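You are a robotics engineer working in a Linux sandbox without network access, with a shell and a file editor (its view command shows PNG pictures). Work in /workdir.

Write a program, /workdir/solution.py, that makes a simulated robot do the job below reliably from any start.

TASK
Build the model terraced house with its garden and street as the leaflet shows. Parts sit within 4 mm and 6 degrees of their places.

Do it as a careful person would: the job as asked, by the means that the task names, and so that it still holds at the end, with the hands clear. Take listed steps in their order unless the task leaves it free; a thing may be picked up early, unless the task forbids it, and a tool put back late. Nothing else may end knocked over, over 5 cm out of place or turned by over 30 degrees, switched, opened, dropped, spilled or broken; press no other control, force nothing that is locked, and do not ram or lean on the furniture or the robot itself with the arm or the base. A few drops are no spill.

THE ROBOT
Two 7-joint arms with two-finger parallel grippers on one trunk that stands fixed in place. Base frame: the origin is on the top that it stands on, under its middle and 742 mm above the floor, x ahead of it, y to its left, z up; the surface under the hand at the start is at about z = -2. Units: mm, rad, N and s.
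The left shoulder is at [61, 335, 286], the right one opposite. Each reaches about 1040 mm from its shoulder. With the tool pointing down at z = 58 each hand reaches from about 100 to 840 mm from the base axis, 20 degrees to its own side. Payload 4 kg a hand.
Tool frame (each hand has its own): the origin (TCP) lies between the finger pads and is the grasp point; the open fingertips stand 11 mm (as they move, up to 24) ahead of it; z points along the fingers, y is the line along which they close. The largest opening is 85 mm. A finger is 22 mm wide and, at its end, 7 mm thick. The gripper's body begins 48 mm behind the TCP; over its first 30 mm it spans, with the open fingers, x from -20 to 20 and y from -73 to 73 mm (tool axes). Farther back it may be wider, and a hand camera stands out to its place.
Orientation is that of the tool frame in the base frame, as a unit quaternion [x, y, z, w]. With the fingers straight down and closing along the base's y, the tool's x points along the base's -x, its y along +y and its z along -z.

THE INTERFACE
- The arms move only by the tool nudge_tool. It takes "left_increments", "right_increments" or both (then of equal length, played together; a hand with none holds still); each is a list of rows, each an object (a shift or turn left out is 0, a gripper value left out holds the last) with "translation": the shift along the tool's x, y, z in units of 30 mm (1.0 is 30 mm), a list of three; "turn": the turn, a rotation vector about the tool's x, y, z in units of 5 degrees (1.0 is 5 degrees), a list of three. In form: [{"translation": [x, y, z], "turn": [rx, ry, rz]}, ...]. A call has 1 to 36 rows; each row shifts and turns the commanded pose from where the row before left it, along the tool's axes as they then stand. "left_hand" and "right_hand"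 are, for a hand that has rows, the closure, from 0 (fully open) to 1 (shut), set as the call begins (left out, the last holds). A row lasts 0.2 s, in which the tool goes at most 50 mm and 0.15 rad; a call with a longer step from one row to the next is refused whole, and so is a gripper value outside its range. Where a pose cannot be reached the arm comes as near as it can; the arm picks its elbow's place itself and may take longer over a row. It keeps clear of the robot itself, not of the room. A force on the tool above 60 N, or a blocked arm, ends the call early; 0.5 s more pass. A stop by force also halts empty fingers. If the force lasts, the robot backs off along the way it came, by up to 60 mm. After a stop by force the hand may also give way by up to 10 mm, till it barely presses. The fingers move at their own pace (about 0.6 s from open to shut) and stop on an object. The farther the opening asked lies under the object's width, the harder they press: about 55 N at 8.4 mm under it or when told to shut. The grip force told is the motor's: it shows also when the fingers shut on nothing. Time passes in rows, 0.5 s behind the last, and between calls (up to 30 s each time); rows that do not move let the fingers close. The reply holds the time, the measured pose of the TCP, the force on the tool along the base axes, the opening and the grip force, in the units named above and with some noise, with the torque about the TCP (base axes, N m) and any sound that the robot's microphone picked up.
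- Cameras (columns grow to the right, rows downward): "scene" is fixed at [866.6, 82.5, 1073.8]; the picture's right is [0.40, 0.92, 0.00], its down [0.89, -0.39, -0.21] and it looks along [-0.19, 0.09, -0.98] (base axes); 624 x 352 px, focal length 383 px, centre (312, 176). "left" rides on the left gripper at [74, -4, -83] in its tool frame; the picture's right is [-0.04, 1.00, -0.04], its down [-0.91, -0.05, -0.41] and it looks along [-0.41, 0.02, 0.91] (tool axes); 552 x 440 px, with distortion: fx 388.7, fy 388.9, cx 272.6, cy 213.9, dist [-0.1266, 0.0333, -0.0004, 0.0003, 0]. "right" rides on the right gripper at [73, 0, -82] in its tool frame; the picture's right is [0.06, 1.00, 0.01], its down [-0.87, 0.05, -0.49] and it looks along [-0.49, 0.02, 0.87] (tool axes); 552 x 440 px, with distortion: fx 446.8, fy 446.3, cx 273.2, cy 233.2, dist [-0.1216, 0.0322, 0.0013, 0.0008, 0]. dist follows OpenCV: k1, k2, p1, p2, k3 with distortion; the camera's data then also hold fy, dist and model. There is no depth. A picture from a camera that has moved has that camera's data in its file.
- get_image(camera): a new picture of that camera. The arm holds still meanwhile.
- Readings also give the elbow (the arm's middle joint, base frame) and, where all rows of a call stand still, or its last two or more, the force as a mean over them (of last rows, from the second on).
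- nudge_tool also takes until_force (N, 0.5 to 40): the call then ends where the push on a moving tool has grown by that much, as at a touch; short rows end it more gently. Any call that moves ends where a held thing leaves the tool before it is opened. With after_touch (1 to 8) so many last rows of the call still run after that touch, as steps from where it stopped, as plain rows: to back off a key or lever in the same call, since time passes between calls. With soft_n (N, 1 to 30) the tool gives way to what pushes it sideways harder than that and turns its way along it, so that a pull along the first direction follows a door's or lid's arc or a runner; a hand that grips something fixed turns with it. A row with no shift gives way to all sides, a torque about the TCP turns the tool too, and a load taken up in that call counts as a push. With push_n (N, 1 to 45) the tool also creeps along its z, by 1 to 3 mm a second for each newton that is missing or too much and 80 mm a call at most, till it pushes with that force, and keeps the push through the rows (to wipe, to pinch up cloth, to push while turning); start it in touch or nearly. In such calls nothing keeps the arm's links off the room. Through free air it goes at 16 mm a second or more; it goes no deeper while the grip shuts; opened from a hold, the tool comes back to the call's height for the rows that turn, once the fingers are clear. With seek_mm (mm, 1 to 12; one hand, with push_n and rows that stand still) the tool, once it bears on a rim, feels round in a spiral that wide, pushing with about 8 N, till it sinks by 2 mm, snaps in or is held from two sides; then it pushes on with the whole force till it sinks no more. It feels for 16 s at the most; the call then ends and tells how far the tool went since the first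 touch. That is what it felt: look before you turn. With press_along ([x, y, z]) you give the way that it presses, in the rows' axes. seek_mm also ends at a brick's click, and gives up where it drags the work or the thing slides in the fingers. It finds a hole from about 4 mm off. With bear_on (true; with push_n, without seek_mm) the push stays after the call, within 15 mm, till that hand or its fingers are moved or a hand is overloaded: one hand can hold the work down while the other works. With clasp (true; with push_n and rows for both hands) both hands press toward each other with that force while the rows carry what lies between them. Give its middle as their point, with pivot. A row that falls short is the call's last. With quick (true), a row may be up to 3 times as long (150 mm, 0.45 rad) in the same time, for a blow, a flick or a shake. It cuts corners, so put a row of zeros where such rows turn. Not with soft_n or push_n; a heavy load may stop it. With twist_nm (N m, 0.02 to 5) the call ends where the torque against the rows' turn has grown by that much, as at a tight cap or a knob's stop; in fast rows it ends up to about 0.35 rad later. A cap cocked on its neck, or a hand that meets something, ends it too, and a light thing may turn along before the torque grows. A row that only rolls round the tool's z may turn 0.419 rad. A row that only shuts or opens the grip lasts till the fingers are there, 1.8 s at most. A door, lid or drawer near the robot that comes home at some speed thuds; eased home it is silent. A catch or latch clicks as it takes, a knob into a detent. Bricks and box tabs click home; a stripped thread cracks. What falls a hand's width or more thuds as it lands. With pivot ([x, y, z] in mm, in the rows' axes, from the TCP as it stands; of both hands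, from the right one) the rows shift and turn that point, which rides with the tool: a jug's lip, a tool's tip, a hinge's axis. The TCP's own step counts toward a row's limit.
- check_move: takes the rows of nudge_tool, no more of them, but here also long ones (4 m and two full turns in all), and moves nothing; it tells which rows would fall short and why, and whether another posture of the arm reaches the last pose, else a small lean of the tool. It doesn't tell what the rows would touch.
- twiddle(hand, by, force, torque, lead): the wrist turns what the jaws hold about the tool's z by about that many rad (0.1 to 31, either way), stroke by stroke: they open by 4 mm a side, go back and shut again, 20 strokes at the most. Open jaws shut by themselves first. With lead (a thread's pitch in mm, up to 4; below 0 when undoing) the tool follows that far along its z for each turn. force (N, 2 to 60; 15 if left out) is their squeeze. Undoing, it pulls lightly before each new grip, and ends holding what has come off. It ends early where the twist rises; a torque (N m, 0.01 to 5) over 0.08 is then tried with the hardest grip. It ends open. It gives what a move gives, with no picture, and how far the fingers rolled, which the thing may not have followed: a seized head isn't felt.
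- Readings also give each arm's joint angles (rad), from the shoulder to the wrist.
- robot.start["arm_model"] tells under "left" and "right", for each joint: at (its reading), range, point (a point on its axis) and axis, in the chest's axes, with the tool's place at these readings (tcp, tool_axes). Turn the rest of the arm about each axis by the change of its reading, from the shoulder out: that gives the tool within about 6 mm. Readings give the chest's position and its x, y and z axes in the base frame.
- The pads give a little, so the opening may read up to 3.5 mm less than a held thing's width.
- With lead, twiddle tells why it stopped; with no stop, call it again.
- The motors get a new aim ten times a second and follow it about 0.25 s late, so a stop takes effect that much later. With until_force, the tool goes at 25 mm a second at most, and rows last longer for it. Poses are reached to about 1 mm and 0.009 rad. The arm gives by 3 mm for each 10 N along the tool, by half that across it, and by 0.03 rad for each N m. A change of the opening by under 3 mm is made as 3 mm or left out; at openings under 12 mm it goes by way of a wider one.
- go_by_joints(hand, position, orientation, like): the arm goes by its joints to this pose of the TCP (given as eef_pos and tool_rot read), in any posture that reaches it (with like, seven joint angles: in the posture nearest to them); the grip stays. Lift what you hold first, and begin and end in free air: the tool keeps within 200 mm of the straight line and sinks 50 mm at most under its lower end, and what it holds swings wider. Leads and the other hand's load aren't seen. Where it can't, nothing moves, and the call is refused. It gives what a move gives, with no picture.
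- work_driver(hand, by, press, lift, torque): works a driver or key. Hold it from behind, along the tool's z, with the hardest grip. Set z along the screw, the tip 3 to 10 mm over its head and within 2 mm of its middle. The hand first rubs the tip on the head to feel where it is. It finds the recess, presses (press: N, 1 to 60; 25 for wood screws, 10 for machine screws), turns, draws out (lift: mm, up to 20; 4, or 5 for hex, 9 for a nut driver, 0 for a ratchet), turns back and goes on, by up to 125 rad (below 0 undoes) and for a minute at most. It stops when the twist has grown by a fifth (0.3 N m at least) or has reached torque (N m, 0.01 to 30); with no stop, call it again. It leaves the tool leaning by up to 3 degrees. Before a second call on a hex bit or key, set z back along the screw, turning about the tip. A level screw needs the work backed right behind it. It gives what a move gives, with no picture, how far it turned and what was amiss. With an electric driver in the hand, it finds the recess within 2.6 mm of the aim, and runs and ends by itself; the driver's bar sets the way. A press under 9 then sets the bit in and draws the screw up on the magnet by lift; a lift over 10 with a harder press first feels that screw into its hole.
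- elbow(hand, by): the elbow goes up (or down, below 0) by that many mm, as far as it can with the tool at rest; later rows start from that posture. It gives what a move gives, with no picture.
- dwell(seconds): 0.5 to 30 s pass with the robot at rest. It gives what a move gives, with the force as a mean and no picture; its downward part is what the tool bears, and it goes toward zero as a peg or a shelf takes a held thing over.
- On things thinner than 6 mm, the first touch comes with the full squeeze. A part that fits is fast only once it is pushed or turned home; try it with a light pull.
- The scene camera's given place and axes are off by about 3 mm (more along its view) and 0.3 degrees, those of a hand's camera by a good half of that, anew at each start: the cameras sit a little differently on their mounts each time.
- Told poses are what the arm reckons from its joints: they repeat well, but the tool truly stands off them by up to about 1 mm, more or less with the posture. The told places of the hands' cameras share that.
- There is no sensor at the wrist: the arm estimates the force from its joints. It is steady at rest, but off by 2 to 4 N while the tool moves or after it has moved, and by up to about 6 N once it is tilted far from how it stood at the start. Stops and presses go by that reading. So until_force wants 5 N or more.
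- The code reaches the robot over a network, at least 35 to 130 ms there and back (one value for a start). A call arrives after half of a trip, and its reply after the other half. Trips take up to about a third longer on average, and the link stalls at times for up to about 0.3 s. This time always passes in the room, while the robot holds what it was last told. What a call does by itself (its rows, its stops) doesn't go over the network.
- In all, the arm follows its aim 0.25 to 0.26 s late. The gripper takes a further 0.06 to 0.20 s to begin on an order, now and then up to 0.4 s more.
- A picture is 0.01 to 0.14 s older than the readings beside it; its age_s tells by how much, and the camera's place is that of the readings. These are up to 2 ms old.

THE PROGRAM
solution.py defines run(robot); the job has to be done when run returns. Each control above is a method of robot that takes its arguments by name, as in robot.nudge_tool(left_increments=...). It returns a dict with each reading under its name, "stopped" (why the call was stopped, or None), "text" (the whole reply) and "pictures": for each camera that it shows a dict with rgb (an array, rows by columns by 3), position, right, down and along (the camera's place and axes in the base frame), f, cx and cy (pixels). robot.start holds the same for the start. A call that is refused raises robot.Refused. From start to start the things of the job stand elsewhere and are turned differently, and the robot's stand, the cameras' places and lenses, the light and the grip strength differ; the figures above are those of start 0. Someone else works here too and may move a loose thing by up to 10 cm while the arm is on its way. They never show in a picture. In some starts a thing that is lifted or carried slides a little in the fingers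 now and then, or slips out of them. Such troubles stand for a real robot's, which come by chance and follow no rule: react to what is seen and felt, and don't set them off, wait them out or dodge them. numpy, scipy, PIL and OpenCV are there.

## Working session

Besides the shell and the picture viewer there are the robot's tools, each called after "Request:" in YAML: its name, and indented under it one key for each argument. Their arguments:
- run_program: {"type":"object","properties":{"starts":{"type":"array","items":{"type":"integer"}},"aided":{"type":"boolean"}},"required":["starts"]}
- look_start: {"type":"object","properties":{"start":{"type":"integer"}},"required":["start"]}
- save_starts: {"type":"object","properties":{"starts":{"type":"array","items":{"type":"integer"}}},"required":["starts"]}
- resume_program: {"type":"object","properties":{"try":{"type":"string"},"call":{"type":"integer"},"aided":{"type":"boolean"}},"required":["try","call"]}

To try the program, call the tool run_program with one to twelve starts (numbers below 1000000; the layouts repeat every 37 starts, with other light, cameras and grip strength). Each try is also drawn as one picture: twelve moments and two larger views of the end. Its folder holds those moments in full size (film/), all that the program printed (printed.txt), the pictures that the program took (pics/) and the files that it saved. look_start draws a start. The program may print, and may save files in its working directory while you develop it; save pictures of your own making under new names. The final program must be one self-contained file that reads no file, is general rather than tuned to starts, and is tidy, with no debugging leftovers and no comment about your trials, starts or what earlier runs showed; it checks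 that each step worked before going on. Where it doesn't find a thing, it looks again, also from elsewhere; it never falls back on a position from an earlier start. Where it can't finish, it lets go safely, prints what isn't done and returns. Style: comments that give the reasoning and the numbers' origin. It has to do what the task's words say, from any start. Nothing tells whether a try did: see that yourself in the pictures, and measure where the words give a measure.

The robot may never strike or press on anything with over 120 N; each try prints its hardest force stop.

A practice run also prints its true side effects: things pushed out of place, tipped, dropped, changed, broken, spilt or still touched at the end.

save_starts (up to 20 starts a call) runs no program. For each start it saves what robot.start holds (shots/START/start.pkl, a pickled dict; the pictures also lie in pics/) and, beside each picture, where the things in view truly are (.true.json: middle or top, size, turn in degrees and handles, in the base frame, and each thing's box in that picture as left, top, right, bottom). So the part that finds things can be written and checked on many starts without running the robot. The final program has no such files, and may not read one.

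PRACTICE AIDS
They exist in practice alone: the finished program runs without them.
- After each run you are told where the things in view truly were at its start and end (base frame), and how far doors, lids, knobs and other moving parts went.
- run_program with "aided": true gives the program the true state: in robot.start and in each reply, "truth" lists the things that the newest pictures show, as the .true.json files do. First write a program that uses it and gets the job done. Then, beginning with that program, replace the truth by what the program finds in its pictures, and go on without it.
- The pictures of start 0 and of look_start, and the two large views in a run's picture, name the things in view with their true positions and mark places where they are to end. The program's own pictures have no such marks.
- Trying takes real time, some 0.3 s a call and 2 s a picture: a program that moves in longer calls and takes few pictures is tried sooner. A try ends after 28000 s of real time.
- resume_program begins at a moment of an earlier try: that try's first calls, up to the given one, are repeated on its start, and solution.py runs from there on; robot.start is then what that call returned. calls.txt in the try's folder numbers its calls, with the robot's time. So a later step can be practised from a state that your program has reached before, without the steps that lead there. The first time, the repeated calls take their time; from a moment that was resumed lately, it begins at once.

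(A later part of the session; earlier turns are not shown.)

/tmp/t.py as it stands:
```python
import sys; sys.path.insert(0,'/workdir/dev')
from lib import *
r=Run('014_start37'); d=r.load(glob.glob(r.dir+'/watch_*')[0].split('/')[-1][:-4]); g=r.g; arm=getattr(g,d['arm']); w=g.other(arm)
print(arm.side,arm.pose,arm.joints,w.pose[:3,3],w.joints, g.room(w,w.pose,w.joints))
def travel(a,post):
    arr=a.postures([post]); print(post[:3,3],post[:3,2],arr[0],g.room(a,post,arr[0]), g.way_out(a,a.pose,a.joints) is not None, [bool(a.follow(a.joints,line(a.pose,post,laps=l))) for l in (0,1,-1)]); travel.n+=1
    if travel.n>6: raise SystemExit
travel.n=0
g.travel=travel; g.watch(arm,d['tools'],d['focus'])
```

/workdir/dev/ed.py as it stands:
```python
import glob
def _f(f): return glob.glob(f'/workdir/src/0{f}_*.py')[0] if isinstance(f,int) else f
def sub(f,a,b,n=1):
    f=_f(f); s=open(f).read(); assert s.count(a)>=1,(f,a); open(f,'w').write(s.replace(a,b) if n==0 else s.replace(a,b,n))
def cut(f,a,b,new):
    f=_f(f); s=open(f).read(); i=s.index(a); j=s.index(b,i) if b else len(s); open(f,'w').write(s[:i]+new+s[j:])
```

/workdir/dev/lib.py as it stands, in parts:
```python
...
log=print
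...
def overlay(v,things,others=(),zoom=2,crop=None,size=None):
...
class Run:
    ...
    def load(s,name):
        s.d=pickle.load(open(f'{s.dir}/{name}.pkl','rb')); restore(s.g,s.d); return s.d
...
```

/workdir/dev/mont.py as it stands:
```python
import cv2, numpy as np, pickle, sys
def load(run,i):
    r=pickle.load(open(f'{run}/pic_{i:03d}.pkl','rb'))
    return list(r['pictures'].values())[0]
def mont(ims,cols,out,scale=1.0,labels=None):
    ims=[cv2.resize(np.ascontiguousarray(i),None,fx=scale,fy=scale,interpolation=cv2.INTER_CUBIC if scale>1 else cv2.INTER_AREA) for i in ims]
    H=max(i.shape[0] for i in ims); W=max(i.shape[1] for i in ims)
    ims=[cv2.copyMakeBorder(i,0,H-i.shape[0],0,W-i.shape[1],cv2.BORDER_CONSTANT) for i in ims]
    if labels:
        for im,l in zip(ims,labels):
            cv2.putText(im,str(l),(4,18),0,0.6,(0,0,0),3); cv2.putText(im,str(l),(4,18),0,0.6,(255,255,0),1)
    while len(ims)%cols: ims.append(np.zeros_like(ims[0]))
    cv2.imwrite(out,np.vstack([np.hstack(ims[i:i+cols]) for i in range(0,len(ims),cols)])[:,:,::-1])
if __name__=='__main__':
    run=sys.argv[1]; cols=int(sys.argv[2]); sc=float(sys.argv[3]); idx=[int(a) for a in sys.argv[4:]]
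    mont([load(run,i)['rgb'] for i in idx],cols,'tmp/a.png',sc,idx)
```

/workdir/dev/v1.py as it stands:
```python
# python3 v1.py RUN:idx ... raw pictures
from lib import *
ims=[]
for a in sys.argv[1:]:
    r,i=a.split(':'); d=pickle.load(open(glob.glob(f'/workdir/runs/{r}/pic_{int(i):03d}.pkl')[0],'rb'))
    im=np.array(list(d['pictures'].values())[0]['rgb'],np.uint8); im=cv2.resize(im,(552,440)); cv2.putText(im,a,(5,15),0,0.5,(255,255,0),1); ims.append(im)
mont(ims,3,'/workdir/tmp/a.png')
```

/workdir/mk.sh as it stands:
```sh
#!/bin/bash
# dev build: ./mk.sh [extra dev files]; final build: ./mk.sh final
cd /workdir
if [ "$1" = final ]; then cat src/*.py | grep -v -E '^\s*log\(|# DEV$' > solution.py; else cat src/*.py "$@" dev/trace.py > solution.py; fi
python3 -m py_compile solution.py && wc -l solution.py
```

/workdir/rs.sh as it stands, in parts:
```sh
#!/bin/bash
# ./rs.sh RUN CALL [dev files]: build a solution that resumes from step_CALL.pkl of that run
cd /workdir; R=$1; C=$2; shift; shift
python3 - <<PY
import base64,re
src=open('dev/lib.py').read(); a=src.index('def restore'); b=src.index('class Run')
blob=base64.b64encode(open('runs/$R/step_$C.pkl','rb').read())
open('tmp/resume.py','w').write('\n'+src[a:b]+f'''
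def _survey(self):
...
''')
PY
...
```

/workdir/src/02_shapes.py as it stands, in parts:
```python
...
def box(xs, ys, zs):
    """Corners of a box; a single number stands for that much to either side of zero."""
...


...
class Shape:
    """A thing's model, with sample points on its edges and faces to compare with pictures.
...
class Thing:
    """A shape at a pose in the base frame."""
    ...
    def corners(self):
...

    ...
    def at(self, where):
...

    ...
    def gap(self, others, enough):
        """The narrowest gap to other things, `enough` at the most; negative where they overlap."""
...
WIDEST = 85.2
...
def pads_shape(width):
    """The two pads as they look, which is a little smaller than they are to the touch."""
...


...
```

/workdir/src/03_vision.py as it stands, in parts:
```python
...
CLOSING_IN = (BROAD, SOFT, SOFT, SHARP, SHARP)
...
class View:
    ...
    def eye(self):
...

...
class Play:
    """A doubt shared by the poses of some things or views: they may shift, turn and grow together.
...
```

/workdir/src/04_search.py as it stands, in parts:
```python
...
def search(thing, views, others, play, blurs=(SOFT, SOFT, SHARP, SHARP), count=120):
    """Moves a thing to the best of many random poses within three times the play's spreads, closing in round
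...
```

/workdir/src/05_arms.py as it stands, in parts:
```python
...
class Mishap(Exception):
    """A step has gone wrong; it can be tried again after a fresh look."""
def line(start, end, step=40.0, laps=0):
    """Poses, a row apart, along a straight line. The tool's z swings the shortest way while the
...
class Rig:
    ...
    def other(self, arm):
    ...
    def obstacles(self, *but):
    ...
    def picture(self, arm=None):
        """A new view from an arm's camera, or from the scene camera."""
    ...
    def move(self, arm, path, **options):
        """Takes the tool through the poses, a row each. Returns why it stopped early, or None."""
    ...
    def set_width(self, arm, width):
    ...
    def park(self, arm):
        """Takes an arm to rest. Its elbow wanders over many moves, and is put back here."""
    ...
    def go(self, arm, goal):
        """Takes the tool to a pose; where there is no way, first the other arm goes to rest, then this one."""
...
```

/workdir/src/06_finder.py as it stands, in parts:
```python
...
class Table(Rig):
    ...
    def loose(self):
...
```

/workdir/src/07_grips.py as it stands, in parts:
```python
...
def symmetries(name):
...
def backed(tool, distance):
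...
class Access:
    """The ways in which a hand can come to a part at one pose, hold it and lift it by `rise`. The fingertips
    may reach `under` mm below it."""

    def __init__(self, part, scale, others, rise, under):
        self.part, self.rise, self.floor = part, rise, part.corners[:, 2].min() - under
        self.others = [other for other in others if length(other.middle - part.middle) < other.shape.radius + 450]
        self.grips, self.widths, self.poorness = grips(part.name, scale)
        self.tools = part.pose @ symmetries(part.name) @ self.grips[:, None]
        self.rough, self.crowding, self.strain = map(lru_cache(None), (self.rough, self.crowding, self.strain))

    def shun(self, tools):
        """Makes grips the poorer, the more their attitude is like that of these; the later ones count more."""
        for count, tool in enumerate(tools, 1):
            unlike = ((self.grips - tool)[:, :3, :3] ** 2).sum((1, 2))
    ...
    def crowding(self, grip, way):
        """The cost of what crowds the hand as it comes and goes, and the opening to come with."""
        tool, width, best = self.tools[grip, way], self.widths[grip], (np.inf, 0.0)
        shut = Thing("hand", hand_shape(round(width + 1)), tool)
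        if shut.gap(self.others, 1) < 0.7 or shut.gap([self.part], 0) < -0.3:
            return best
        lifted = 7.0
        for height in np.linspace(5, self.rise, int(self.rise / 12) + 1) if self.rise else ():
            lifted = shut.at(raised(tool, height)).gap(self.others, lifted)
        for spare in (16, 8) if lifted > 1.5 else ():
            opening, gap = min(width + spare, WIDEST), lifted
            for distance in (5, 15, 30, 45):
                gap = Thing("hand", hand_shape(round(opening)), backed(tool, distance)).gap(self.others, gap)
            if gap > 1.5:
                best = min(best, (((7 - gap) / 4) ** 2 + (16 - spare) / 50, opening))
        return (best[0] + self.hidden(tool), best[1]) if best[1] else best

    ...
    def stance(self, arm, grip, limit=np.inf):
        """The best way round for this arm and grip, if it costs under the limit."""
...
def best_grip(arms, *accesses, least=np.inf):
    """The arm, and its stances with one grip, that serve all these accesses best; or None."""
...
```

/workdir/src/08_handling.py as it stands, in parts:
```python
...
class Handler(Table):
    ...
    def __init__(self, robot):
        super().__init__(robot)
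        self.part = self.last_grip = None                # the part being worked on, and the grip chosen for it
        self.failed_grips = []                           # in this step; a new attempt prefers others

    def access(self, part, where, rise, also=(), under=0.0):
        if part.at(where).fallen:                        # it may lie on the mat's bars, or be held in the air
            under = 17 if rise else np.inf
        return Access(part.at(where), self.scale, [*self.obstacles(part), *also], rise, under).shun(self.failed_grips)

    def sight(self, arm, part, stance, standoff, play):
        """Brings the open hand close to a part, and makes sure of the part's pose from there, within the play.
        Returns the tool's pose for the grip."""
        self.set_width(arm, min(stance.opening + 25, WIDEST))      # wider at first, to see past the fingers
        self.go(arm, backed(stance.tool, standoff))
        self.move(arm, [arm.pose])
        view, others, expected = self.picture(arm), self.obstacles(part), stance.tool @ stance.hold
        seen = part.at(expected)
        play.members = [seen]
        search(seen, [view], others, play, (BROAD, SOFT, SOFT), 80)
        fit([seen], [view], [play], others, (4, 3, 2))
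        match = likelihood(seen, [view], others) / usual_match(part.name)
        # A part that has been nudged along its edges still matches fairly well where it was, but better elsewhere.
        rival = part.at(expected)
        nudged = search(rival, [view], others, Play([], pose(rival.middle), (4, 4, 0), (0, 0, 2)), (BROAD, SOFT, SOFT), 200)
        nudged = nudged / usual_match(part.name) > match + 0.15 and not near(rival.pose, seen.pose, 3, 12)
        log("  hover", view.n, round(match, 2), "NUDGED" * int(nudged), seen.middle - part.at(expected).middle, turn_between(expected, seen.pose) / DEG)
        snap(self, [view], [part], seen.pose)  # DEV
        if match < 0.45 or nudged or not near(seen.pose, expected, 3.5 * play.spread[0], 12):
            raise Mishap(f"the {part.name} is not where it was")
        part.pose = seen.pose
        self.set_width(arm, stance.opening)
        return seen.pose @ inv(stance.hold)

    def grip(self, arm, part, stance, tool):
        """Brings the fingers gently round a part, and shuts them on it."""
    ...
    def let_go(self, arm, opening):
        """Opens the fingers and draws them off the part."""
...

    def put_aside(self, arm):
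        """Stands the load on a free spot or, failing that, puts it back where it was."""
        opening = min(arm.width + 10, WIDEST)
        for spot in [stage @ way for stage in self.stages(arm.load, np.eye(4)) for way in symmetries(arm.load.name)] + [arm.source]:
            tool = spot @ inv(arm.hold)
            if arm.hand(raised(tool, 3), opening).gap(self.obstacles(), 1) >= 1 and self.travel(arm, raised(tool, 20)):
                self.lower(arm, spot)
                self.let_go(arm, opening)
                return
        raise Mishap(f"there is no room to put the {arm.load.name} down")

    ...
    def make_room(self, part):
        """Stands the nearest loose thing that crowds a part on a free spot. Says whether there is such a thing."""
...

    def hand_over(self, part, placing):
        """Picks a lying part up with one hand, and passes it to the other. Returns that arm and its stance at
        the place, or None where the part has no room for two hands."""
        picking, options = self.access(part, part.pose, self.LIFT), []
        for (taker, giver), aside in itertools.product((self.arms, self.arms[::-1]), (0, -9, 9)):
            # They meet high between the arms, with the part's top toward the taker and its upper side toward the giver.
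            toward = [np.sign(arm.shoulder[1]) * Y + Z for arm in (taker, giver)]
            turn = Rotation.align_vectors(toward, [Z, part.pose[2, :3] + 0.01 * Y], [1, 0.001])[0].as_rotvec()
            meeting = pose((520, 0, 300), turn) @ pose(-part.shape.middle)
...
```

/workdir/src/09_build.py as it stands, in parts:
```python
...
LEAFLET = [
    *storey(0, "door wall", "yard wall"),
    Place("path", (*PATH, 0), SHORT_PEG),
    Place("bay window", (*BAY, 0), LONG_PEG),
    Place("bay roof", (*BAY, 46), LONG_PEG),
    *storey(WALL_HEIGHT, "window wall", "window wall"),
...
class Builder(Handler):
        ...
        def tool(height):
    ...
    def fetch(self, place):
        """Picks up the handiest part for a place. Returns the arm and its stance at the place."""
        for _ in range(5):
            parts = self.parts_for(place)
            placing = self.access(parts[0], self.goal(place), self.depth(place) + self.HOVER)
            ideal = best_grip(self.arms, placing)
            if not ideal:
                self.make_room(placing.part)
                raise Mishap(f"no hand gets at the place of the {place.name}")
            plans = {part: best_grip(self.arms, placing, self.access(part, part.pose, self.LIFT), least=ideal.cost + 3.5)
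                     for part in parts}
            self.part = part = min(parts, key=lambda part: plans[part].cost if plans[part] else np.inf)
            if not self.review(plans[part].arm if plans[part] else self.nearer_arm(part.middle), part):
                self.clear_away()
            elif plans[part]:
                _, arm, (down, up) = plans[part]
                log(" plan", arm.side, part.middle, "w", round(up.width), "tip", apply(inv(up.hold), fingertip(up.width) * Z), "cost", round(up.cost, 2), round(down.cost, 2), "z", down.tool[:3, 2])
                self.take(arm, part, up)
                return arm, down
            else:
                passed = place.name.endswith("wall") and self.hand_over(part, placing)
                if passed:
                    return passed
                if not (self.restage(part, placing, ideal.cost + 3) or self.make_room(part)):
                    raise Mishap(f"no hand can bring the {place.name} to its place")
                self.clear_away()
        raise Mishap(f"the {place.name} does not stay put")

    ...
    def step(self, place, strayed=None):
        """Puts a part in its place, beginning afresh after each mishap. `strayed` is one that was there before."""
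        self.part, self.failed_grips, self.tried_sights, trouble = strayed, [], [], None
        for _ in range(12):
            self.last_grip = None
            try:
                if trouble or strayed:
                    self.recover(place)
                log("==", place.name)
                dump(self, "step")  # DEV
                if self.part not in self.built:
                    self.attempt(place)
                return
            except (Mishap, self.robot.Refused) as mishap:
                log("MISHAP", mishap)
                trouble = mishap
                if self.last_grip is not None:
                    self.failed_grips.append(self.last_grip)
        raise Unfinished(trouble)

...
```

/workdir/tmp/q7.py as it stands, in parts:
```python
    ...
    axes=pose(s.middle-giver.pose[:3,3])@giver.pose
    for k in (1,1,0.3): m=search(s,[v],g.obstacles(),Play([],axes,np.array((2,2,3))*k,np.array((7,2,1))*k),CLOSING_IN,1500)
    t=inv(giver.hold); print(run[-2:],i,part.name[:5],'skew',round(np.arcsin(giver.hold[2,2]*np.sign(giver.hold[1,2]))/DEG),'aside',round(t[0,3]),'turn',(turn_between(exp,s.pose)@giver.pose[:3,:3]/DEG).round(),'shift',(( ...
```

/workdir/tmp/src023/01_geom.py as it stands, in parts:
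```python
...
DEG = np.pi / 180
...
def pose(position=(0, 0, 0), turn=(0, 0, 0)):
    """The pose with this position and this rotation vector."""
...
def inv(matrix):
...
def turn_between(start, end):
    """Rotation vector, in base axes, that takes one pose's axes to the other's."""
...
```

```bash
cd /workdir && cp -r src tmp/src_026 && cd dev && python3 - <<'E'
from ed import *
# --- closer passes as a last resort
sub(7,'''    may reach `under` mm below it."""

    def __init__(self, part, scale, others, rise, under):
        self.part, self.rise, self.floor = part, rise, part.corners[:, 2].min() - under
''','''    may reach `under` mm below it, and the hand may pass `closer` mm nearer to things than it usually does."""

    def __init__(self, part, scale, others, rise, under, closer):
        self.part, self.rise, self.closer, self.floor = part, rise, closer, part.corners[:, 2].min() - under
''')
sub(7,"if shut.gap(self.others, 1) < 0.7 or","if shut.gap(self.others, 1) < 0.7 - self.closer or")
sub(7,"if lifted > 1.5 else ():","if lifted > 1.5 - self.closer else ():")
sub(7,"            if gap > 1.5:","            if gap > 1.5 - self.closer:")
sub(8,'''        self.failed_grips = []                           # in this step; a new attempt prefers others
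''','''        self.failed_grips = []                           # in this step; a new attempt prefers others
        self.closer = 0.0                                # mm of clearance given up to get at a part that is hemmed in
''')
sub(8,'''        return Access(part.at(where), self.scale, [*self.obstacles(part), *also], rise, under).shun(self.failed_grips)
''','''        return Access(part.at(where), self.scale, [*self.obstacles(part), *also], rise, under,
                      self.closer if where is part.pose else 0.0).shun(self.failed_grips)
''')
sub(8,'''    def hand_over(self''','''    def unblock(self, part):
        """For a part that no hand can take: moves a neighbour away, if that is of use, and says whether it did.
        Otherwise the hand gives up some clearance; it comes in gently, and its model errs on the large side."""
        alone = self.access(part, part.pose, self.LIFT)
        alone.others = [other for other in alone.others if other not in self.loose()]
        if best_grip(self.arms, alone) and self.make_room(part):
            return True
        self.closer = min(self.closer + 0.8, 2.4)
        return False

    def hand_over(self''')
sub(9,"or self.make_room(part)):","or self.unblock(part)):")
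sub(9,"self.part, self.failed_grips, self.tried_sights, trouble = strayed, [], [], None","self.part, self.failed_grips, self.tried_sights, self.closer, trouble = strayed, [], [], 0.0, None")
# --- hand-over
cut(8,"    def sight(self","        seen = part.at(expected)",'''    def peer(self, arm, stance, standoff):
        """Brings the open hand close to a part, and returns its view from there."""
        self.set_width(arm, min(stance.opening + 25, WIDEST))      # wider at first, to see past the fingers
        self.go(arm, backed(stance.tool, standoff))
        self.move(arm, [arm.pose])
        return self.picture(arm)

    def sight(self, arm, part, stance, standoff, play):
        """Makes sure of a part's pose from close by, within the play. Returns the tool's pose for the grip."""
        view, others, expected = self.peer(arm, stance, standoff), self.obstacles(part), stance.tool @ stance.hold
''')
cut(8,"    def hand_over(self",None,'''    def second_grip(self, part, placing, giver, give):
        """The other arm's plan for taking a part that is held in this stance, and for placing it; or None."""
        hand, where = giver.hand(give.tool, give.opening), give.tool @ give.hold
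        # The two arms' reckonings differ by up to 4 mm.
        either = [hand.at(pose(error * where[:3, 0]) @ hand.pose) for error in (-5, 5)]
        return best_grip([self.other(giver)], placing, self.access(part, where, 0, either))

    def hand_over(self, part, placing):
        """Picks a lying part up with one hand, and passes it to the other. Returns that arm and its stance at
        the place, or None where the part has no room for two hands."""
        picking, options = self.access(part, part.pose, self.LIFT), []
        for (taker, giver), aside in itertools.product((self.arms, self.arms[::-1]), (0, -9, 9)):
            # They meet high between the arms, with the part's top toward the taker and its upper side toward the giver.
            toward = [np.sign(arm.shoulder[1]) * Y + Z for arm in (taker, giver)]
            turn = Rotation.align_vectors(toward, [Z, part.pose[2, :3] + 0.01 * Y], [1, 0.001])[0].as_rotvec()
            meeting = pose((520, 0, 300), turn) @ pose(-part.shape.middle)
            kept_free = Shape([(box(19, 25, (0, 150)) + part.shape.middle + aside * X, "black")])
            giving = best_grip([giver], picking, self.access(part, meeting, 0, [Thing("hand", kept_free, meeting)]))
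            taking = giving and self.second_grip(part, placing, giver, giving.stances[1])
            options += [(giving, taking)] * bool(taking)
        if not options:
            return None
        giving, taking = min(options, key=lambda plans: plans[0].cost + plans[1].cost)
        (_, giver, (up, give)), taker = giving, taking.arm
        log(" handover", giver.side, round(giving.cost, 2), round(taking.cost, 2), inv(up.hold)[:3, 3], inv(taking.stances[1].hold)[:3, 3])
        self.take(giver, part, up)
        self.park(taker)
        self.go(giver, give.tool)
        # Held by its edges, a wall may have drooped by 10 degrees or slid by 10 mm: the second grip is chosen anew.
        view, seen = self.peer(taker, taking.stances[1], 70), part.at(giver.pose @ giver.hold)
        for share in (1, 1, 0.3):
            axes = pose(seen.middle - giver.pose[:3, 3]) @ giver.pose
            search(seen, [view], self.obstacles(), Play([], axes, 2.5 * share, share * np.array([5, 3, 1])), CLOSING_IN, 1500)
        log("  held", view.n, (seen.middle - part.at(giver.pose @ giver.hold).middle) @ giver.pose[:3, :3], turn_between(giver.pose @ giver.hold, seen.pose) @ giver.pose[:3, :3] / DEG)
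        giver.hold = inv(giver.pose) @ seen.pose
        taking = self.second_grip(part, placing, giver, give._replace(tool=giver.pose, hold=giver.hold))
        if not taking:
            raise Mishap(f"the {part.name} sits so in one hand that the other has no room")
        down, take = taking.stances
        play = Play([], pose(seen.middle - take.tool[:3, 3]) @ take.tool, (2, 2, 1), (2, 1, 1))
        self.grip(taker, part, take, self.sight(taker, part, take, 55, play))
        self.let_go(giver, give.opening)
        self.move(taker, line(taker.pose, backed(taker.pose, 50), 15))
        self.park(giver)
        return taker, down
''')
cut(8,"    def put_aside(self","            tool = spot @ inv(arm.hold)",'''    def put_aside(self, arm):
        """Stands or lays the load on a free spot or, failing that, puts it back where it was."""
        part, opening = arm.load, min(arm.width + 10, WIDEST)
        stages = [*self.stages(part, np.eye(4)), *(self.stages(part, arm.source) if part.at(arm.source).fallen else ())]
        for spot in [stage @ way for stage in stages for way in symmetries(part.name)] + [arm.source]:
''')
E
cd .. && ./mk.sh
sed -i 's/for k in (1,1,0.3): m=search(s,\[v\],g.obstacles(),Play(\[\],axes,np.array((2,2,3))\*k,np.array((7,2,1))\*k),CLOSING_IN,1500)/for k in (1,1,0.3): m=search(s,[v],g.obstacles(),Play([],pose(s.middle-giver.pose[:3,3])@giver.pose,2.5*k,np.array((5,3,1))*k),CLOSING_IN,1500)/' tmp/q7.py && time python3 tmp/q7.py 026_start49 026_start50 026_start51 026_start52 026_start53 026_start54 026_start55 026_start56; cat tmp/t.py dev/topple.py
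```

```text
2308 solution.py
49 73 yard  skew 15 aside 36 turn [1. 0. 0.] shift [-5.  2. -2.] m 0.82
49 106 plain skew -20 aside 45 turn [1. 0. 1.] shift [ 6.  1. -2.] m 0.74
49 196 plain skew 0 aside -29 turn [-1.  6. -4.] shift [ 0. -1. -2.] m 1.0
49 233 plain skew 0 aside 31 turn [ 3. 10. -2.] shift [ 8. -8. -3.] m 0.65
50 111 yard  skew -10 aside -50 turn [ 0.  1. -1.] shift [ 1.  1. -1.] m 1.13
50 152 plain skew 10 aside 37 turn [ 1. -0. -2.] shift [ 5. -8. -2.] m 0.78
50 188 windo skew -5 aside 50 turn [ 0. -1.  1.] shift [ 1. -4.  0.] m 0.92
51 98 yard  skew 5 aside -51 turn [ 0.  1. -0.] shift [-3. -6. -1.] m 1.13
51 160 plain skew 10 aside 45 turn [ 0. -0.  1.] shift [ 3. -7. -2.] m 0.97
51 183 windo skew 0 aside 35 turn [-0. -0.  0.] shift [-0. -1. -1.] m 0.88
52 130 plain skew 5 aside 37 turn [ 4. -1.  1.] shift [-3.  3. -2.] m 0.59
52 160 windo skew -10 aside 51 turn [-0.  0.  1.] shift [-0.  1. -1.] m 0.82
53 73 yard  skew -5 aside -35 turn [ 0.  0. -0.] shift [-1. -0.  1.] m 0.91
53 187 windo skew 0 aside 51 turn [3. 0. 0.] shift [ 1. -2. -2.] m 0.88
54 65 door  skew 0 aside 68 turn [-4.  0.  2.] shift [-0. -6. -3.] m 0.63
54 143 plain skew 0 aside 35 turn [2. 0. 1.] shift [ 0. -1. -3.] m 0.98
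55 73 yard  skew 0 aside 67 turn [ 2. -1. -1.] shift [-1. -4. -4.] m 0.66
55 116 plain skew 10 aside 26 turn [-3.  0. -1.] shift [-1.  0.  1.] m 0.99
55 148 windo skew 0 aside -36 turn [ 0. -0.  1.] shift [  0. -10.  -2.] m 0.98
56 126 plain skew -10 aside -26 turn [-1. -1.  1.] shift [-5.  6. -5.] m 0.97
TOPPLE=lambda g:[(0,2,7,9),(1,3,8,9),(0,2,3,10)][int(g.scale*1e4)%3]
del LEAFLET[11:]

# dev: topple some parts on purpose, to practise the recovery
_take=Handler.take; _done=set(); _K=[0,0]
def _take2(self,arm,part,stance):
    k=_K[0]
    if k in _done or k not in TOPPLE(self) or part.pose[2,2]<0.9: return _take(self,arm,part,stance)
    pegged=part.name in ('pillar box','tree','lamp')
    _done.add(k); self.LIFT=16.0 if pegged else 8.0 if 'wall' in part.name else 10.0
    try: _take(self,arm,part,stance)
    finally: del self.LIFT
    if pegged:
        d=self.mat.pose[:3,0]*22; T=pose(-d)@arm.pose; self.move(arm,line(arm.pose,T,8)+line(T,raised(T,-8),4),until_force=8)
    P=arm.pose@arm.hold; rnd=np.random.default_rng(int(abs(P[0,3])*10))
    ax=P[:3,0] if 'wall' in part.name or part.name=='railing' else arm.pose[:3,1]
    ang={'pot':45,'pillar box':32,'tree':20,'lamp':20,'railing':42}.get(part.name,8)
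    Ts=[pose(P[:3,3]+(0 if 'wall' in part.name else 8)*Z,s*ang*DEG*ax)@pose(-P[:3,3])@arm.pose for s in rnd.permutation([-1,1])]
    T=max(Ts,key=lambda T:(arm.hand(T).gap(self.obstacles(),2)>1)+0.5*(arm.stretch(T)<0))
    self.move(arm,line(arm.pose,T,5)+[T],until_force=8); arm.unload(); self.set_width(arm,stance.opening)
    self.move(arm,line(arm.pose,raised(arm.pose,40),20)); log('TOPPLED')
    raise Mishap('toppled on purpose')
Handler.take=_take2
_step=Builder.step; _rec=Builder.recover
def _rec2(self,place):
    _K[1]+=1
    if _K[1]>4: raise Unfinished('dev limit')
    _rec(self,place)
def _step2(self,place,strayed=None):
    _K[:]=LEAFLET.index(place),0
    try: _step(self,place,strayed)
    except Unfinished as e:
        log('GAVE UP',place.name,e); print('gave up',place.name)
        if _K[0]<13: raise
        self.empty_hands()
Builder.step=_step2; Builder.recover=_rec2
real	0m6.918s
user	0m12.917s
sys	0m0.360s
```

```bash
cd /workdir && sed -i 's/_K\[1\]>4/_K[1]>7/' dev/topple.py && cat > tmp/t2.py <<'E'
del LEAFLET[10:]
E
grep -n "==" runs/026_start56/log.txt | tail -8; ./rs.sh 026_start56 562 tmp/t2.py
```

```text
119:[460 692s] == bay roof
131:[495 752s] == plain wall
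141:[562 821s] == plain wall
165:[662 1052s] == plain wall
171:[716 1113s] == plain wall
177:[771 1187s] == plain wall
183:[826 1260s] == plain wall
189:[881 1335s] == plain wall
2331 solution.py
```

Request:
resume_program:
  try: "026_start56"
  call: 562

```text
start 56: the program ran to its end; ended at 2380 s after 1058 calls; force stops 0; side effects: none; picture: runs/027_start56/film.png
truly, at the start (base frame, mm): model house plot middle [571.0, 50.0, 73.0], turned 80.0 degrees; yard wall middle [441.0, -142.0, 36.0], turned 87.0 degrees; front door wall middle [670.0, -155.0, 36.0], turned -90.0 degrees; two window wall middle [587.0, -151.0, 36.0], turned -99.0 degrees; two window wall middle [517.0, -160.0, 36.0], turned -83.0 degrees; plain brick wall middle [591.0, -269.0, 36.0], turned -102.0 degrees; plain brick wall middle [649.0, -304.0, 36.0], turned -79.0 degrees; plain brick wall middle [449.0, -285.0, 36.0], turned -86.0 degrees; plain brick wall middle [513.0, -302.0, 36.0], turned -97.0 degrees; bay window middle [733.0, 139.0, 27.0], turned -57.0 degrees; bay roof middle [627.0, 300.0, 10.0], turned 27.0 degrees; slate roof middle [411.0, 278.0, 45.0], turned 15.0 degrees; chimney stack middle [630.0, 412.0, 16.0], turned -2.0 degrees; chimney pot middle [623.0, -182.0, 14.0], turned -93.0 degrees; tiled path middle [488.0, 515.0, 2.0], turned -76.0 degrees; garden railing middle [661.0, 250.0, 20.0], turned 1.0 degrees
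truly, at the end (base frame, mm): model house plot middle [567.0, 53.0, 73.0], turned 81.0 degrees; yard wall middle [481.0, 66.0, 47.0], turned 81.0 degrees; front door wall middle [576.0, 51.0, 47.0], turned 81.0 degrees; two window wall middle [577.0, 51.0, 110.0], turned -99.0 degrees; two window wall middle [469.0, -108.0, 14.0], turned 172.0 degrees; plain brick wall middle [539.0, 124.0, 110.0], turned 171.0 degrees; plain brick wall middle [539.0, 125.0, 47.0], turned 171.0 degrees; plain brick wall middle [519.0, -7.0, 110.0], turned 171.0 degrees; plain brick wall middle [518.0, -7.0, 47.0], turned 171.0 degrees; bay window middle [595.0, 75.0, 38.0], turned 81.0 degrees; bay roof middle [595.0, 74.0, 66.0], turned 81.0 degrees; slate roof middle [411.0, 278.0, 45.0], turned 15.0 degrees; chimney stack middle [630.0, 412.0, 16.0], turned -2.0 degrees; chimney pot middle [623.0, -181.0, 14.0], turned -93.0 degrees; chimney pot middle [712.0, 237.0, 14.0], turned 145.0 degrees; tiled path middle [595.0, 16.0, 21.0], turned -99.0 degrees
The house is built.
real 2435 cpu 260 sim 2380 pics 216
```

```bash
cd /workdir && cat rg.sh; grep -v "measure\|watch\|  off\|lower" runs/027_start56/log.txt | cut -c1-175 | head -90
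```

```text
#!/bin/bash
# ./rg.sh RUN FROM TO [exclude-regex]: log lines of a range of calls
awk -F'[][ ]' -v a=$2 -v b=$3 '$2>=a && $2<=b' /workdir/runs/$1/log.txt | grep -v -E "${4:-zzzz}" | tr -s ' ' | sed 's/\[ /[/g; s/ \]/]/g; s/ [0-9]*s\]/]/; s/array//g' | cut -c1-215
[564 0s] == plain wall
[568 826s]   review plain wall 0.99 1.19 [0.15 0.16 0.99] 0
[568 826s]  shift window wall [574.41 282.35   4.91] [0. 0. 1.] left
[573 852s]   hover 1 1.0  [-0.34  1.53  0.  ] [0.   0.   0.03]
[576 858s]   shut 3.7 3.8 [ 0.71  0.12 -0.15]
[592 892s]   review plain wall 0.99 1.22 [-0.1   0.29  1.01] 2
[592 892s]  shift window wall [475.14 -77.85   4.91] [0. 0. 1.] right
[597 913s]   hover 3 1.16  [-0.89 -0.3  -0.  ] [-0.   -0.    0.04]
[600 918s]   shut 3.7 3.8 [-0.3  -0.25  0.17]
[614 948s]   review plain wall 0.99 1.17 [-0.1   0.29  1.01] 4
[614 948s]  handover right 3.75 1.61 [-26.    12.13  33.31] [11.52  0.   74.15]
[619 960s]   hover 5 1.15  [-0.95 -0.51  0.  ] [ 0.   -0.    0.25]
[622 966s]   ground -0.67
[624 969s]   shut 61.7 62.1 [0.52 0.09 0.27]
[633 988s]   held 6 [ 5.1  -4.02 -3.17] [-0.29 -1.31 -1.25]
[638 994s]   hover 7 0.79  [-0.31 -0.23 -0.32] [-0.01 -0.02  0.07]
[641 1000s]   shut 4.3 3.8 [-0.52 -0.15 -0.92]
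[845 1290s]   in place plain wall 70 1.18 [-0.25  0.06 -0.15]
[851 1302s] == plain wall
[855 1306s]   review plain wall 1.0 1.03 [-0.14 -0.35  0.41] 72
[855 1306s] MISHAP no hand can bring the plain wall to its place
[879 1339s]   house 73 0.56 [0.4  0.38 0.  ]
[906 1364s]   find plain wall (array([ 412.87, -286.17,    6.05]), array([ 0.03,  0.99, -0.15]), 1.12)
[906 1364s] walls []
[906 1364s] == plain wall
[910 1379s]   review plain wall 1.0 1.0 [0.03 0.06 0.18] 84
[910 1379s] MISHAP no hand can bring the plain wall to its place
[934 1412s]   house 85 0.57 [-0.34  0.06  0.02]
[961 1437s]   find plain wall (array([ 412.94, -286.25,    6.2 ]), array([ 0.02,  0.99, -0.15]), 1.11)
[961 1437s] walls []
[961 1437s] == plain wall
[965 1452s]   review plain wall 1.0 1.0 [ 0.1  -0.38  0.78] 96
[965 1452s]  handover left 7.93 1.06 [-26.    15.96  29.77] [-7.8   0.   66.72]
[972 1468s]   hover 97 0.91  [-0.63 -0.64  0.  ] [-0.   -0.   -0.04]
[975 1474s] MISHAP the fingers did not get a proper hold of the plain wall
[1000 1503s]   house 98 0.55 [ 0.24 -0.15  0.26]
[1027 1528s]   find plain wall (array([ 412.83, -286.21,    5.77]), array([ 0.02,  0.99, -0.15]), 1.13)
[1027 1528s] walls []
[1027 1528s] == plain wall
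[1031 1543s]   review plain wall 1.0 1.01 [ 0.02 -0.13  0.76] 109
[1031 1543s]  handover left 8.08 1.06 [ 26.   -15.96  29.77] [-7.8   0.   66.72]
[1038 1560s]   hover 110 1.0  [-0.17 -0.77  0.  ] [-0.    0.   -0.09]
[1043 1567s]   shut 51.1 62.4 [ 4.55 -0.83  4.08]
[1045 1571s] MISHAP the fingers did not get a proper hold of the plain wall
[1070 1601s]   house 111 0.54 [0.26 0.16 0.09]
[1097 1625s]   find plain wall (array([ 410.46, -287.69,    5.65]), array([ 0.02,  0.99, -0.15]), 1.08)
[1097 1625s] walls []
[1097 1625s] == plain wall
[1101 1641s]   review plain wall 1.0 1.01 [ 0.28 -0.39  0.75] 122
[1101 1641s]  handover left 8.71 1.06 [-26.    15.96  29.77] [-7.8   0.   66.72]
[1108 1657s]   hover 123 0.91  [-0.6  -0.93  0.  ] [-0.   -0.   -0.16]
[1111 1663s]   ground 1.02
[1113 1665s]   shut 52.1 62.4 [0.28 0.01 1.2 ]
[1115 1668s] MISHAP the fingers did not get a proper hold of the plain wall
[1140 1698s]   house 124 0.57 [-0.32  0.18 -0.3 ]
[1167 1723s]   find plain wall (array([ 406.2 , -289.45,    5.53]), array([ 0.01,  0.99, -0.13]), 1.06)
[1167 1723s] walls []
[1167 1723s] == plain wall
[1171 1740s]   review plain wall 1.0 1.05 [-0.38 -0.1   0.64] 135
[1171 1740s]  handover left 8.9 1.38 [-24.45 -18.62  31.17] [ 7.8   0.   66.72]
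[1178 1758s]   hover 136 1.05  [-0.15 -0.76  0.  ] [-0.    0.    0.19]
[1183 1766s]   shut 62.3 62.3 [-0.54 -0.66 -1.87]
[1191 1780s]   held 137 [-7.34 -7.54 -2.23] [0.16 0.41 1.  ]
[1199 1790s]   hover 138 0.13  [5.88 0.55 1.44] [ 5.62 -1.1   1.01]
[1199 1790s] MISHAP the plain wall is not where it was
[1224 1818s]   house 139 0.52 [-0.34 -0.95  0.42]
[1259 1858s]   find plain wall (array([701.28, 428.37,   6.33]), array([0., 1., 0.]), 1.13)
[1259 1858s] walls []
[1259 1858s] == plain wall
[1263 1872s]   review plain wall 1.0 1.31 [-0.18  0.53  2.21] 150
[1263 1872s]  handover left 4.85 1.22 [26.   16.61 31.17] [ 7.8   0.   66.72]
[1268 1881s]   hover 151 1.3  [-0.55  1.32  0.  ] [ 0.    0.   -0.13]
[1273 1889s]   shut 62.3 62.3 [1.1  0.99 0.02]
[1281 1903s]   held 152 [-10.18 -10.29   0.05] [-0.72  0.63  1.44]
[1288 1911s]   hover 153 0.09  [-1.87  4.02  3.18] [-2.82 -0.17  0.24]
[1288 1911s] MISHAP the plain wall is not where it was
[1314 1940s]   house 154 0.54 [-0.18  0.19  0.3 ]
[1349 1980s]   find plain wall (array([713.06, 438.66,   6.62]), array([-0.  ,  1.  , -0.01]), 1.16)
[1349 1980s] walls []
[1349 1980s] == plain wall
[1353 1994s]   review plain wall 1.0 1.14 [0. 0. 0.] 165
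[1353 1994s]  handover left 6.15 1.1 [-37.88 -15.66  31.17] [-0.    0.   66.72]
[1358 2003s]   hover 166 1.17  [-0.36  1.42  0.  ] [-0.   -0.   -0.16]
[1361 2009s]   ground 0.89
[1363 2011s]   shut 62.3 62.3 [-0.47  0.19 -0.26]
[1366 2016s] MISHAP the plain wall has slipped out
[1391 2042s]   house 167 0.56 [ 1.32  0.49 -0.35]
[1417 2064s]   find plain wall (array([698.67, 447.65,   6.57]), array([0., 1., 0.]), 1.19)
[1417 2064s] walls []
[1417 2064s] == plain wall
```

```bash
cd /workdir && ./rg.sh 027_start56 641 850 "measure" | head -50; ./rg.sh 027_start56 1417 1700 "measure|watch" | head -30; cd dev && cat > ../tmp/q9.py <<'E'
import sys; sys.path.insert(0,'/workdir/dev')
import lib,re
from lib import *
ims=[]
r=Run(sys.argv[1]); g=r.g
for i in map(int,sys.argv[2:]):
    d=r.load(f'pic_{i+1:03d}'); giver=[a for a in g.arms if a.load][0]; s=giver.load.at(giver.pose@giver.hold); h=giver.hand()
    for k in (i,i+1):
        v=r.view(k); ims.append(overlay(v,[s,Thing('p',pads_shape(giver.width),giver.pose)],[],zoom=1.2))
mont(ims,2,'/workdir/tmp/a.png')
E
python3 ../tmp/q9.py 027_start56 137 152
```

```text
[641] shut 4.3 3.8 [-0.52 -0.15 -0.92]
[651] watch -3.94 [0. -241.07 97.4]
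[659] off [0.25 0.13 0.25] [0.03 -0.04 -0.24]
[660] lower 66.5 left 46.2 [0.9 1.6 0.] [-0.4 0.1]
[663] lower 46.2 left -4.5 [-0.6 1. 1.5] [0.4 -0.2]
[669] off [-0.15 -0.29 0.21] [-0.23 0.19 -0.1]
[672] lower 66.6 left -4.1 [1. 0.1 3.3] [0.2 0.]
[677] off [-1.65 0.1 0.02] [-0.22 0.25 -0.05]
[679] lower 66.4 left 21.7 [4.7 1.2 -0.4] [0.4 0.3]
[681] lower 21.7 left -5.5 [0.6 0.8 3.2] [0.1 -0.4]
[689] off [1.03 0. -0.09] [-0.15 0.07 0.17]
[690] lower 66.2 left 48.1 [0.7 -0.1 0.9] [0. -0.6]
[691] lower 48.1 left 47.6 [-0.5 -3.1 -0.2] [-0.4 0.6]
[696] watch -3.81 [-148.35 -256.95 119.87]
[706] off [0.11 -0.39 0.94] [0.04 -0.11 -0.22]
[709] lower 67.2 left -5.0 [0. 1.8 1.6] [0.5 -0.3]
[721] off [-0.45 -1.63 0.29] [-0.24 0.15 0.17]
[722] lower 66.6 left 48.3 [-0.8 0. 0.8] [0.8 0.7]
[723] lower 48.3 left 48.0 [0.9 -1.1 0.] [-0.1 -0.2]
[729] off [-0.18 0.51 -0.12] [-0.04 0.22 0.09]
[732] lower 66.3 left -3.8 [3.6 -1. 4.4] [0.4 -0.9]
[741] off [-2.08 0.34 -0.33] [-0.24 -0.05 -0.02]
[742] lower 65.9 left 47.4 [2. -0.8 -0.9] [1.5 -0.1]
[743] lower 47.4 left 40.5 [3.1 0.3 2.1] [0. -0.1]
[745] lower 40.5 left -5.1 [-4.6 0.3 0.5] [0.2 -0.2]
[751] off [2.22 -0.17 -0.1] [0.11 0. 0.25]
[752] lower 66.2 left 50.0 [-0.2 0.7 5.] [0.5 -0.7]
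[753] lower 50.0 left 49.3 [1.1 -0.2 -2.1] [-0.8 0.2]
[758] watch -3.17 [-313.16 -180.8 146.1]
[773] off [-0.44 -0.05 0.43] [0.03 0.03 0.14]
[776] lower 66.7 left -5.6 [-1.2 -1.8 0.9] [0.3 -0.3]
[787] off [-1.48 -0.61 0.09] [0.1 -0.08 0.04]
[788] lower 66.4 left 49.1 [0.4 -2.3 1.6] [0.8 0.2]
[789] lower 49.1 left 49.0 [-0.5 0.4 0.7] [0. 0.]
[800] off [1.38 0.76 0.83] [-0.17 -0.23 -0.03]
[801] lower 67.0 left 51.0 [1. -0.3 2.7] [0.7 -0.2]
[802] lower 51.0 left 50.3 [1.5 0.1 -0.4] [-0.8 0.]
[807] off [-0.77 1.82 0.68] [0.09 -0.12 0.22]
[809] lower 66.9 left 27.9 [1.7 -2.4 -0.9] [0.7 -0.2]
[810] lower 27.9 left 21.0 [2.1 -0.4 -1.3] [-0.3 0.1]
[811] lower 21.0 left 10.9 [-1. -0.2 0.4] [0.5 -0.2]
[813] lower 10.9 left -4.9 [-0.3 1.2 3.4] [-0.3 0.1]
[823] off [0.62 -1.42 -0.14] [0.12 0.04 0.02]
[824] lower 66.2 left 49.1 [-0.5 1.4 0.6] [0.5 0.8]
[825] lower 49.1 left 49.2 [1.1 -0.4 1.4] [-0.1 -0.2]
[831] off [-0.54 -2.01 0.13] [0.13 0.09 -0.05]
[832] lower 66.5 left 49.0 [-0.8 0.3 0.7] [0.6 1.]
[833] lower 49.0 left 48.9 [0.6 0. -0.6] [0.2 -0.1]
[838] off [-0.2 2.34 -0.] [0.14 0.07 -0.07]
[839] lower 66.3 left 46.8 [-2.5 -3.5 -0.1] [0.3 -1.1]
[1417] find plain wall (([698.67, 447.65, 6.57]), ([0., 1., 0.]), 1.19)
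[1417] walls []
[1417] == plain wall
[1421] review plain wall 1.0 1.13 [-0.01 0.17 0.53] 178
[1421] handover left 6.34 1.58 [37.07 15.4 31.17] [15.19 0. 68.39]
[1426] hover 179 1.2 [-0.65 1.26 0.] [-0. -0. 0.02]
[1429] shut 62.3 62.3 [-0.24 0.87 -0.26]
[1437] held 180 [-0.9 1.34 -0.86] [-0.5 -0.82 1.4]
[1444] hover 181 0.17 [-3.36 4.26 3.35] [-1.27 -0.02 -1.01]
[1444] MISHAP the plain wall is not where it was
[1469] house 182 0.55 [-1.08 -0.69 0.51]
[1472] lower 19.1 left 6.4 [-2.2 -1. 1.6] [0.4 0.2]
[1503] find plain wall (([696.33, 447.81, 7.3]), ([0., 1., 0.]), 1.22)
[1503] walls []
[1503] == plain wall
[1507] review plain wall 1.0 1.13 [0.05 -0.15 1.] 193
[1507] handover left 6.28 1.6 [-37.07 -15.4 31.17] [11.52 0. 74.15]
[1512] hover 194 1.21 [-0.95 1.24 0.] [-0. -0. -0.01]
[1515] shut 62.3 62.3 [-0.21 0.07 0.04]
[1523] held 195 [-2.23 -4.24 -2.1] [-0.9 -0.32 3.1]
[1528] hover 196 1.14 [0.43 -0.42 0.23] [-0. 0.01 -0.04]
[1531] shut 3.7 3.8 [0.53 0.4 -0.66]
[1549] off [-0.31 0.48 0.49] [0.25 0.18 0.14]
[1552] lower 66.7 left 1.1 [-0.3 0.4 2.] [0.5 0.1]
[1556] in place plain wall 201 1.28 [0.22 0.4 0.3]
[1562] == window wall
[1566] review window wall 1.0 1.03 [0.2 1.94 -0.34] 203
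[1566] plan left [574.41 282.35 36.09] w 4 tip [0. 0. 42.35] cost 0.0 0.0 z [0. 0. -1.]
[1571] hover 204 1.09 [-0.51 1.38 0.] [0. 0. 0.14]
[1574] shut 3.7 3.8 [-0.2 0.37 -0.24]
```

View /workdir/tmp/a.png

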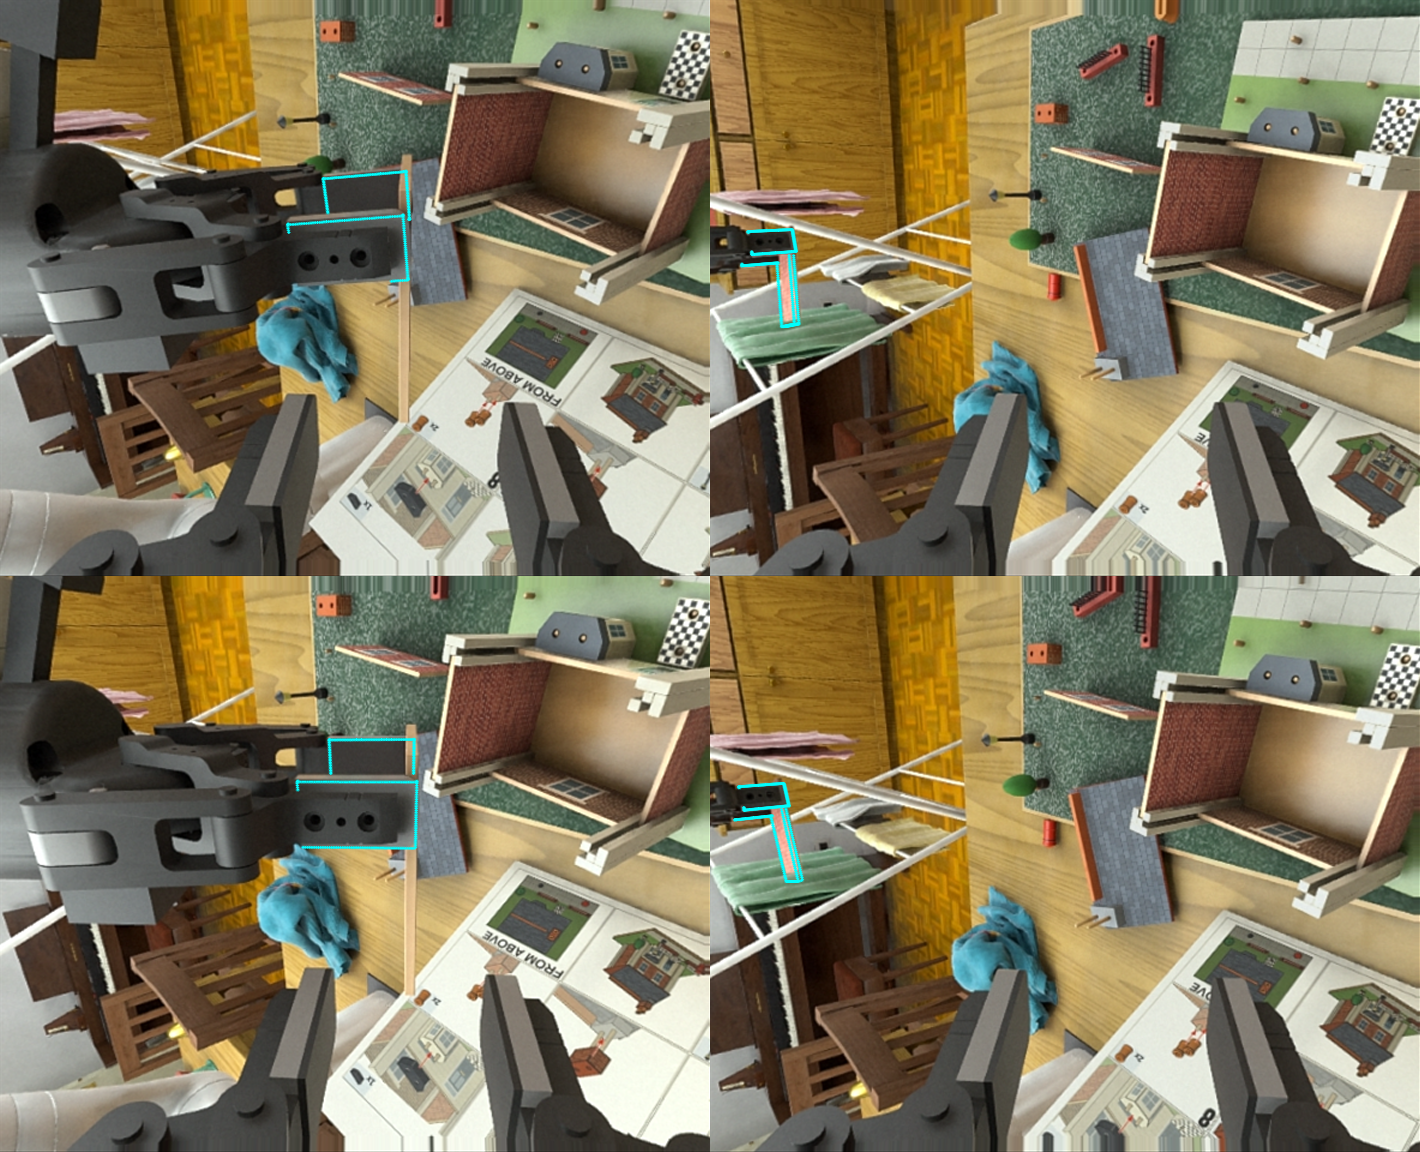

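```bash
cd /workdir && grep -c -E "left -(3\.[3-9]|[4-9])" runs/02[3-6]_*/log.txt | grep -v ":0"; ls runs/027_start56 | grep -v "pic_\|snap_" | tr '\n' ' '; cat dev/tr.py; ./rg.sh 027_start56 592 615; sed -n '600,615p' runs/027_start56/calls.txt | cut -c1-160; cd dev; python3 v1.py 027_start56:3 027_start56:4 027_start56:6
```

```text
runs/025_start16/log.txt:2
calls.txt film film.png log.txt moves.txt pics printed.txt solution.py start.pkl step_1027.pkl step_1097.pkl step_1167.pkl step_1259.pkl step_1349.pkl step_1417.pkl step_1503.pkl step_1562.pkl step_564.pkl step_851.pkl step_906.pkl step_961.pkl # python3 tr.py RUN [regex]: true moves of things between pictures (aided runs)
import sys,glob,pickle,re,numpy as np
last={}
for f in sorted(glob.glob(f'/workdir/runs/{sys.argv[1]}/pic_*.pkl')):
    d=pickle.load(open(f,'rb'))
    for t in d['truth'] or []:
        n=t.get('name'); 
        if not re.search(sys.argv[2],n): continue
        m=np.array(t['centre']); k=(n,tuple(t.get('size',[0]))[:0]); tt=t.get('yaw'),t.get('tilt')
        L=last.setdefault(k,[])
        if not any(np.abs(m-o).max()<=2 for o in L): print(f[-7:-4],d['call'],n,m,tt); L.append(m)
[592] review plain wall 0.99 1.22 [-0.1 0.29 1.01] 2
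[592] shift window wall [475.14 -77.85 4.91] [0. 0. 1.] right
[597] hover 3 1.16 [-0.89 -0.3 -0.] [-0. -0. 0.04]
[600] shut 3.7 3.8 [-0.3 -0.25 0.17]
[605] lower 20.4 left 0.6 [-3.6 -0.1 2.2] [-0.2 0.1]
[614] review plain wall 0.99 1.17 [-0.1 0.29 1.01] 4
[614] handover right 3.75 1.61 [-26. 12.13 33.31] [11.52 0. 74.15]
600 917.8 s nudge_tool
601 919.8 s nudge_tool
602 921.4 s nudge_tool
603 928.9 s nudge_tool
604 931.9 s nudge_tool
605 933.9 s nudge_tool
606 935.0 s nudge_tool
607 936.6 s nudge_tool
608 937.4 s nudge_tool
609 943.0 s nudge_tool
610 944.3 s nudge_tool
611 945.2 s nudge_tool
612 947.3 s nudge_tool
613 948.1 s nudge_tool
614 948.1 s get_image
615 955.1 s nudge_tool
```

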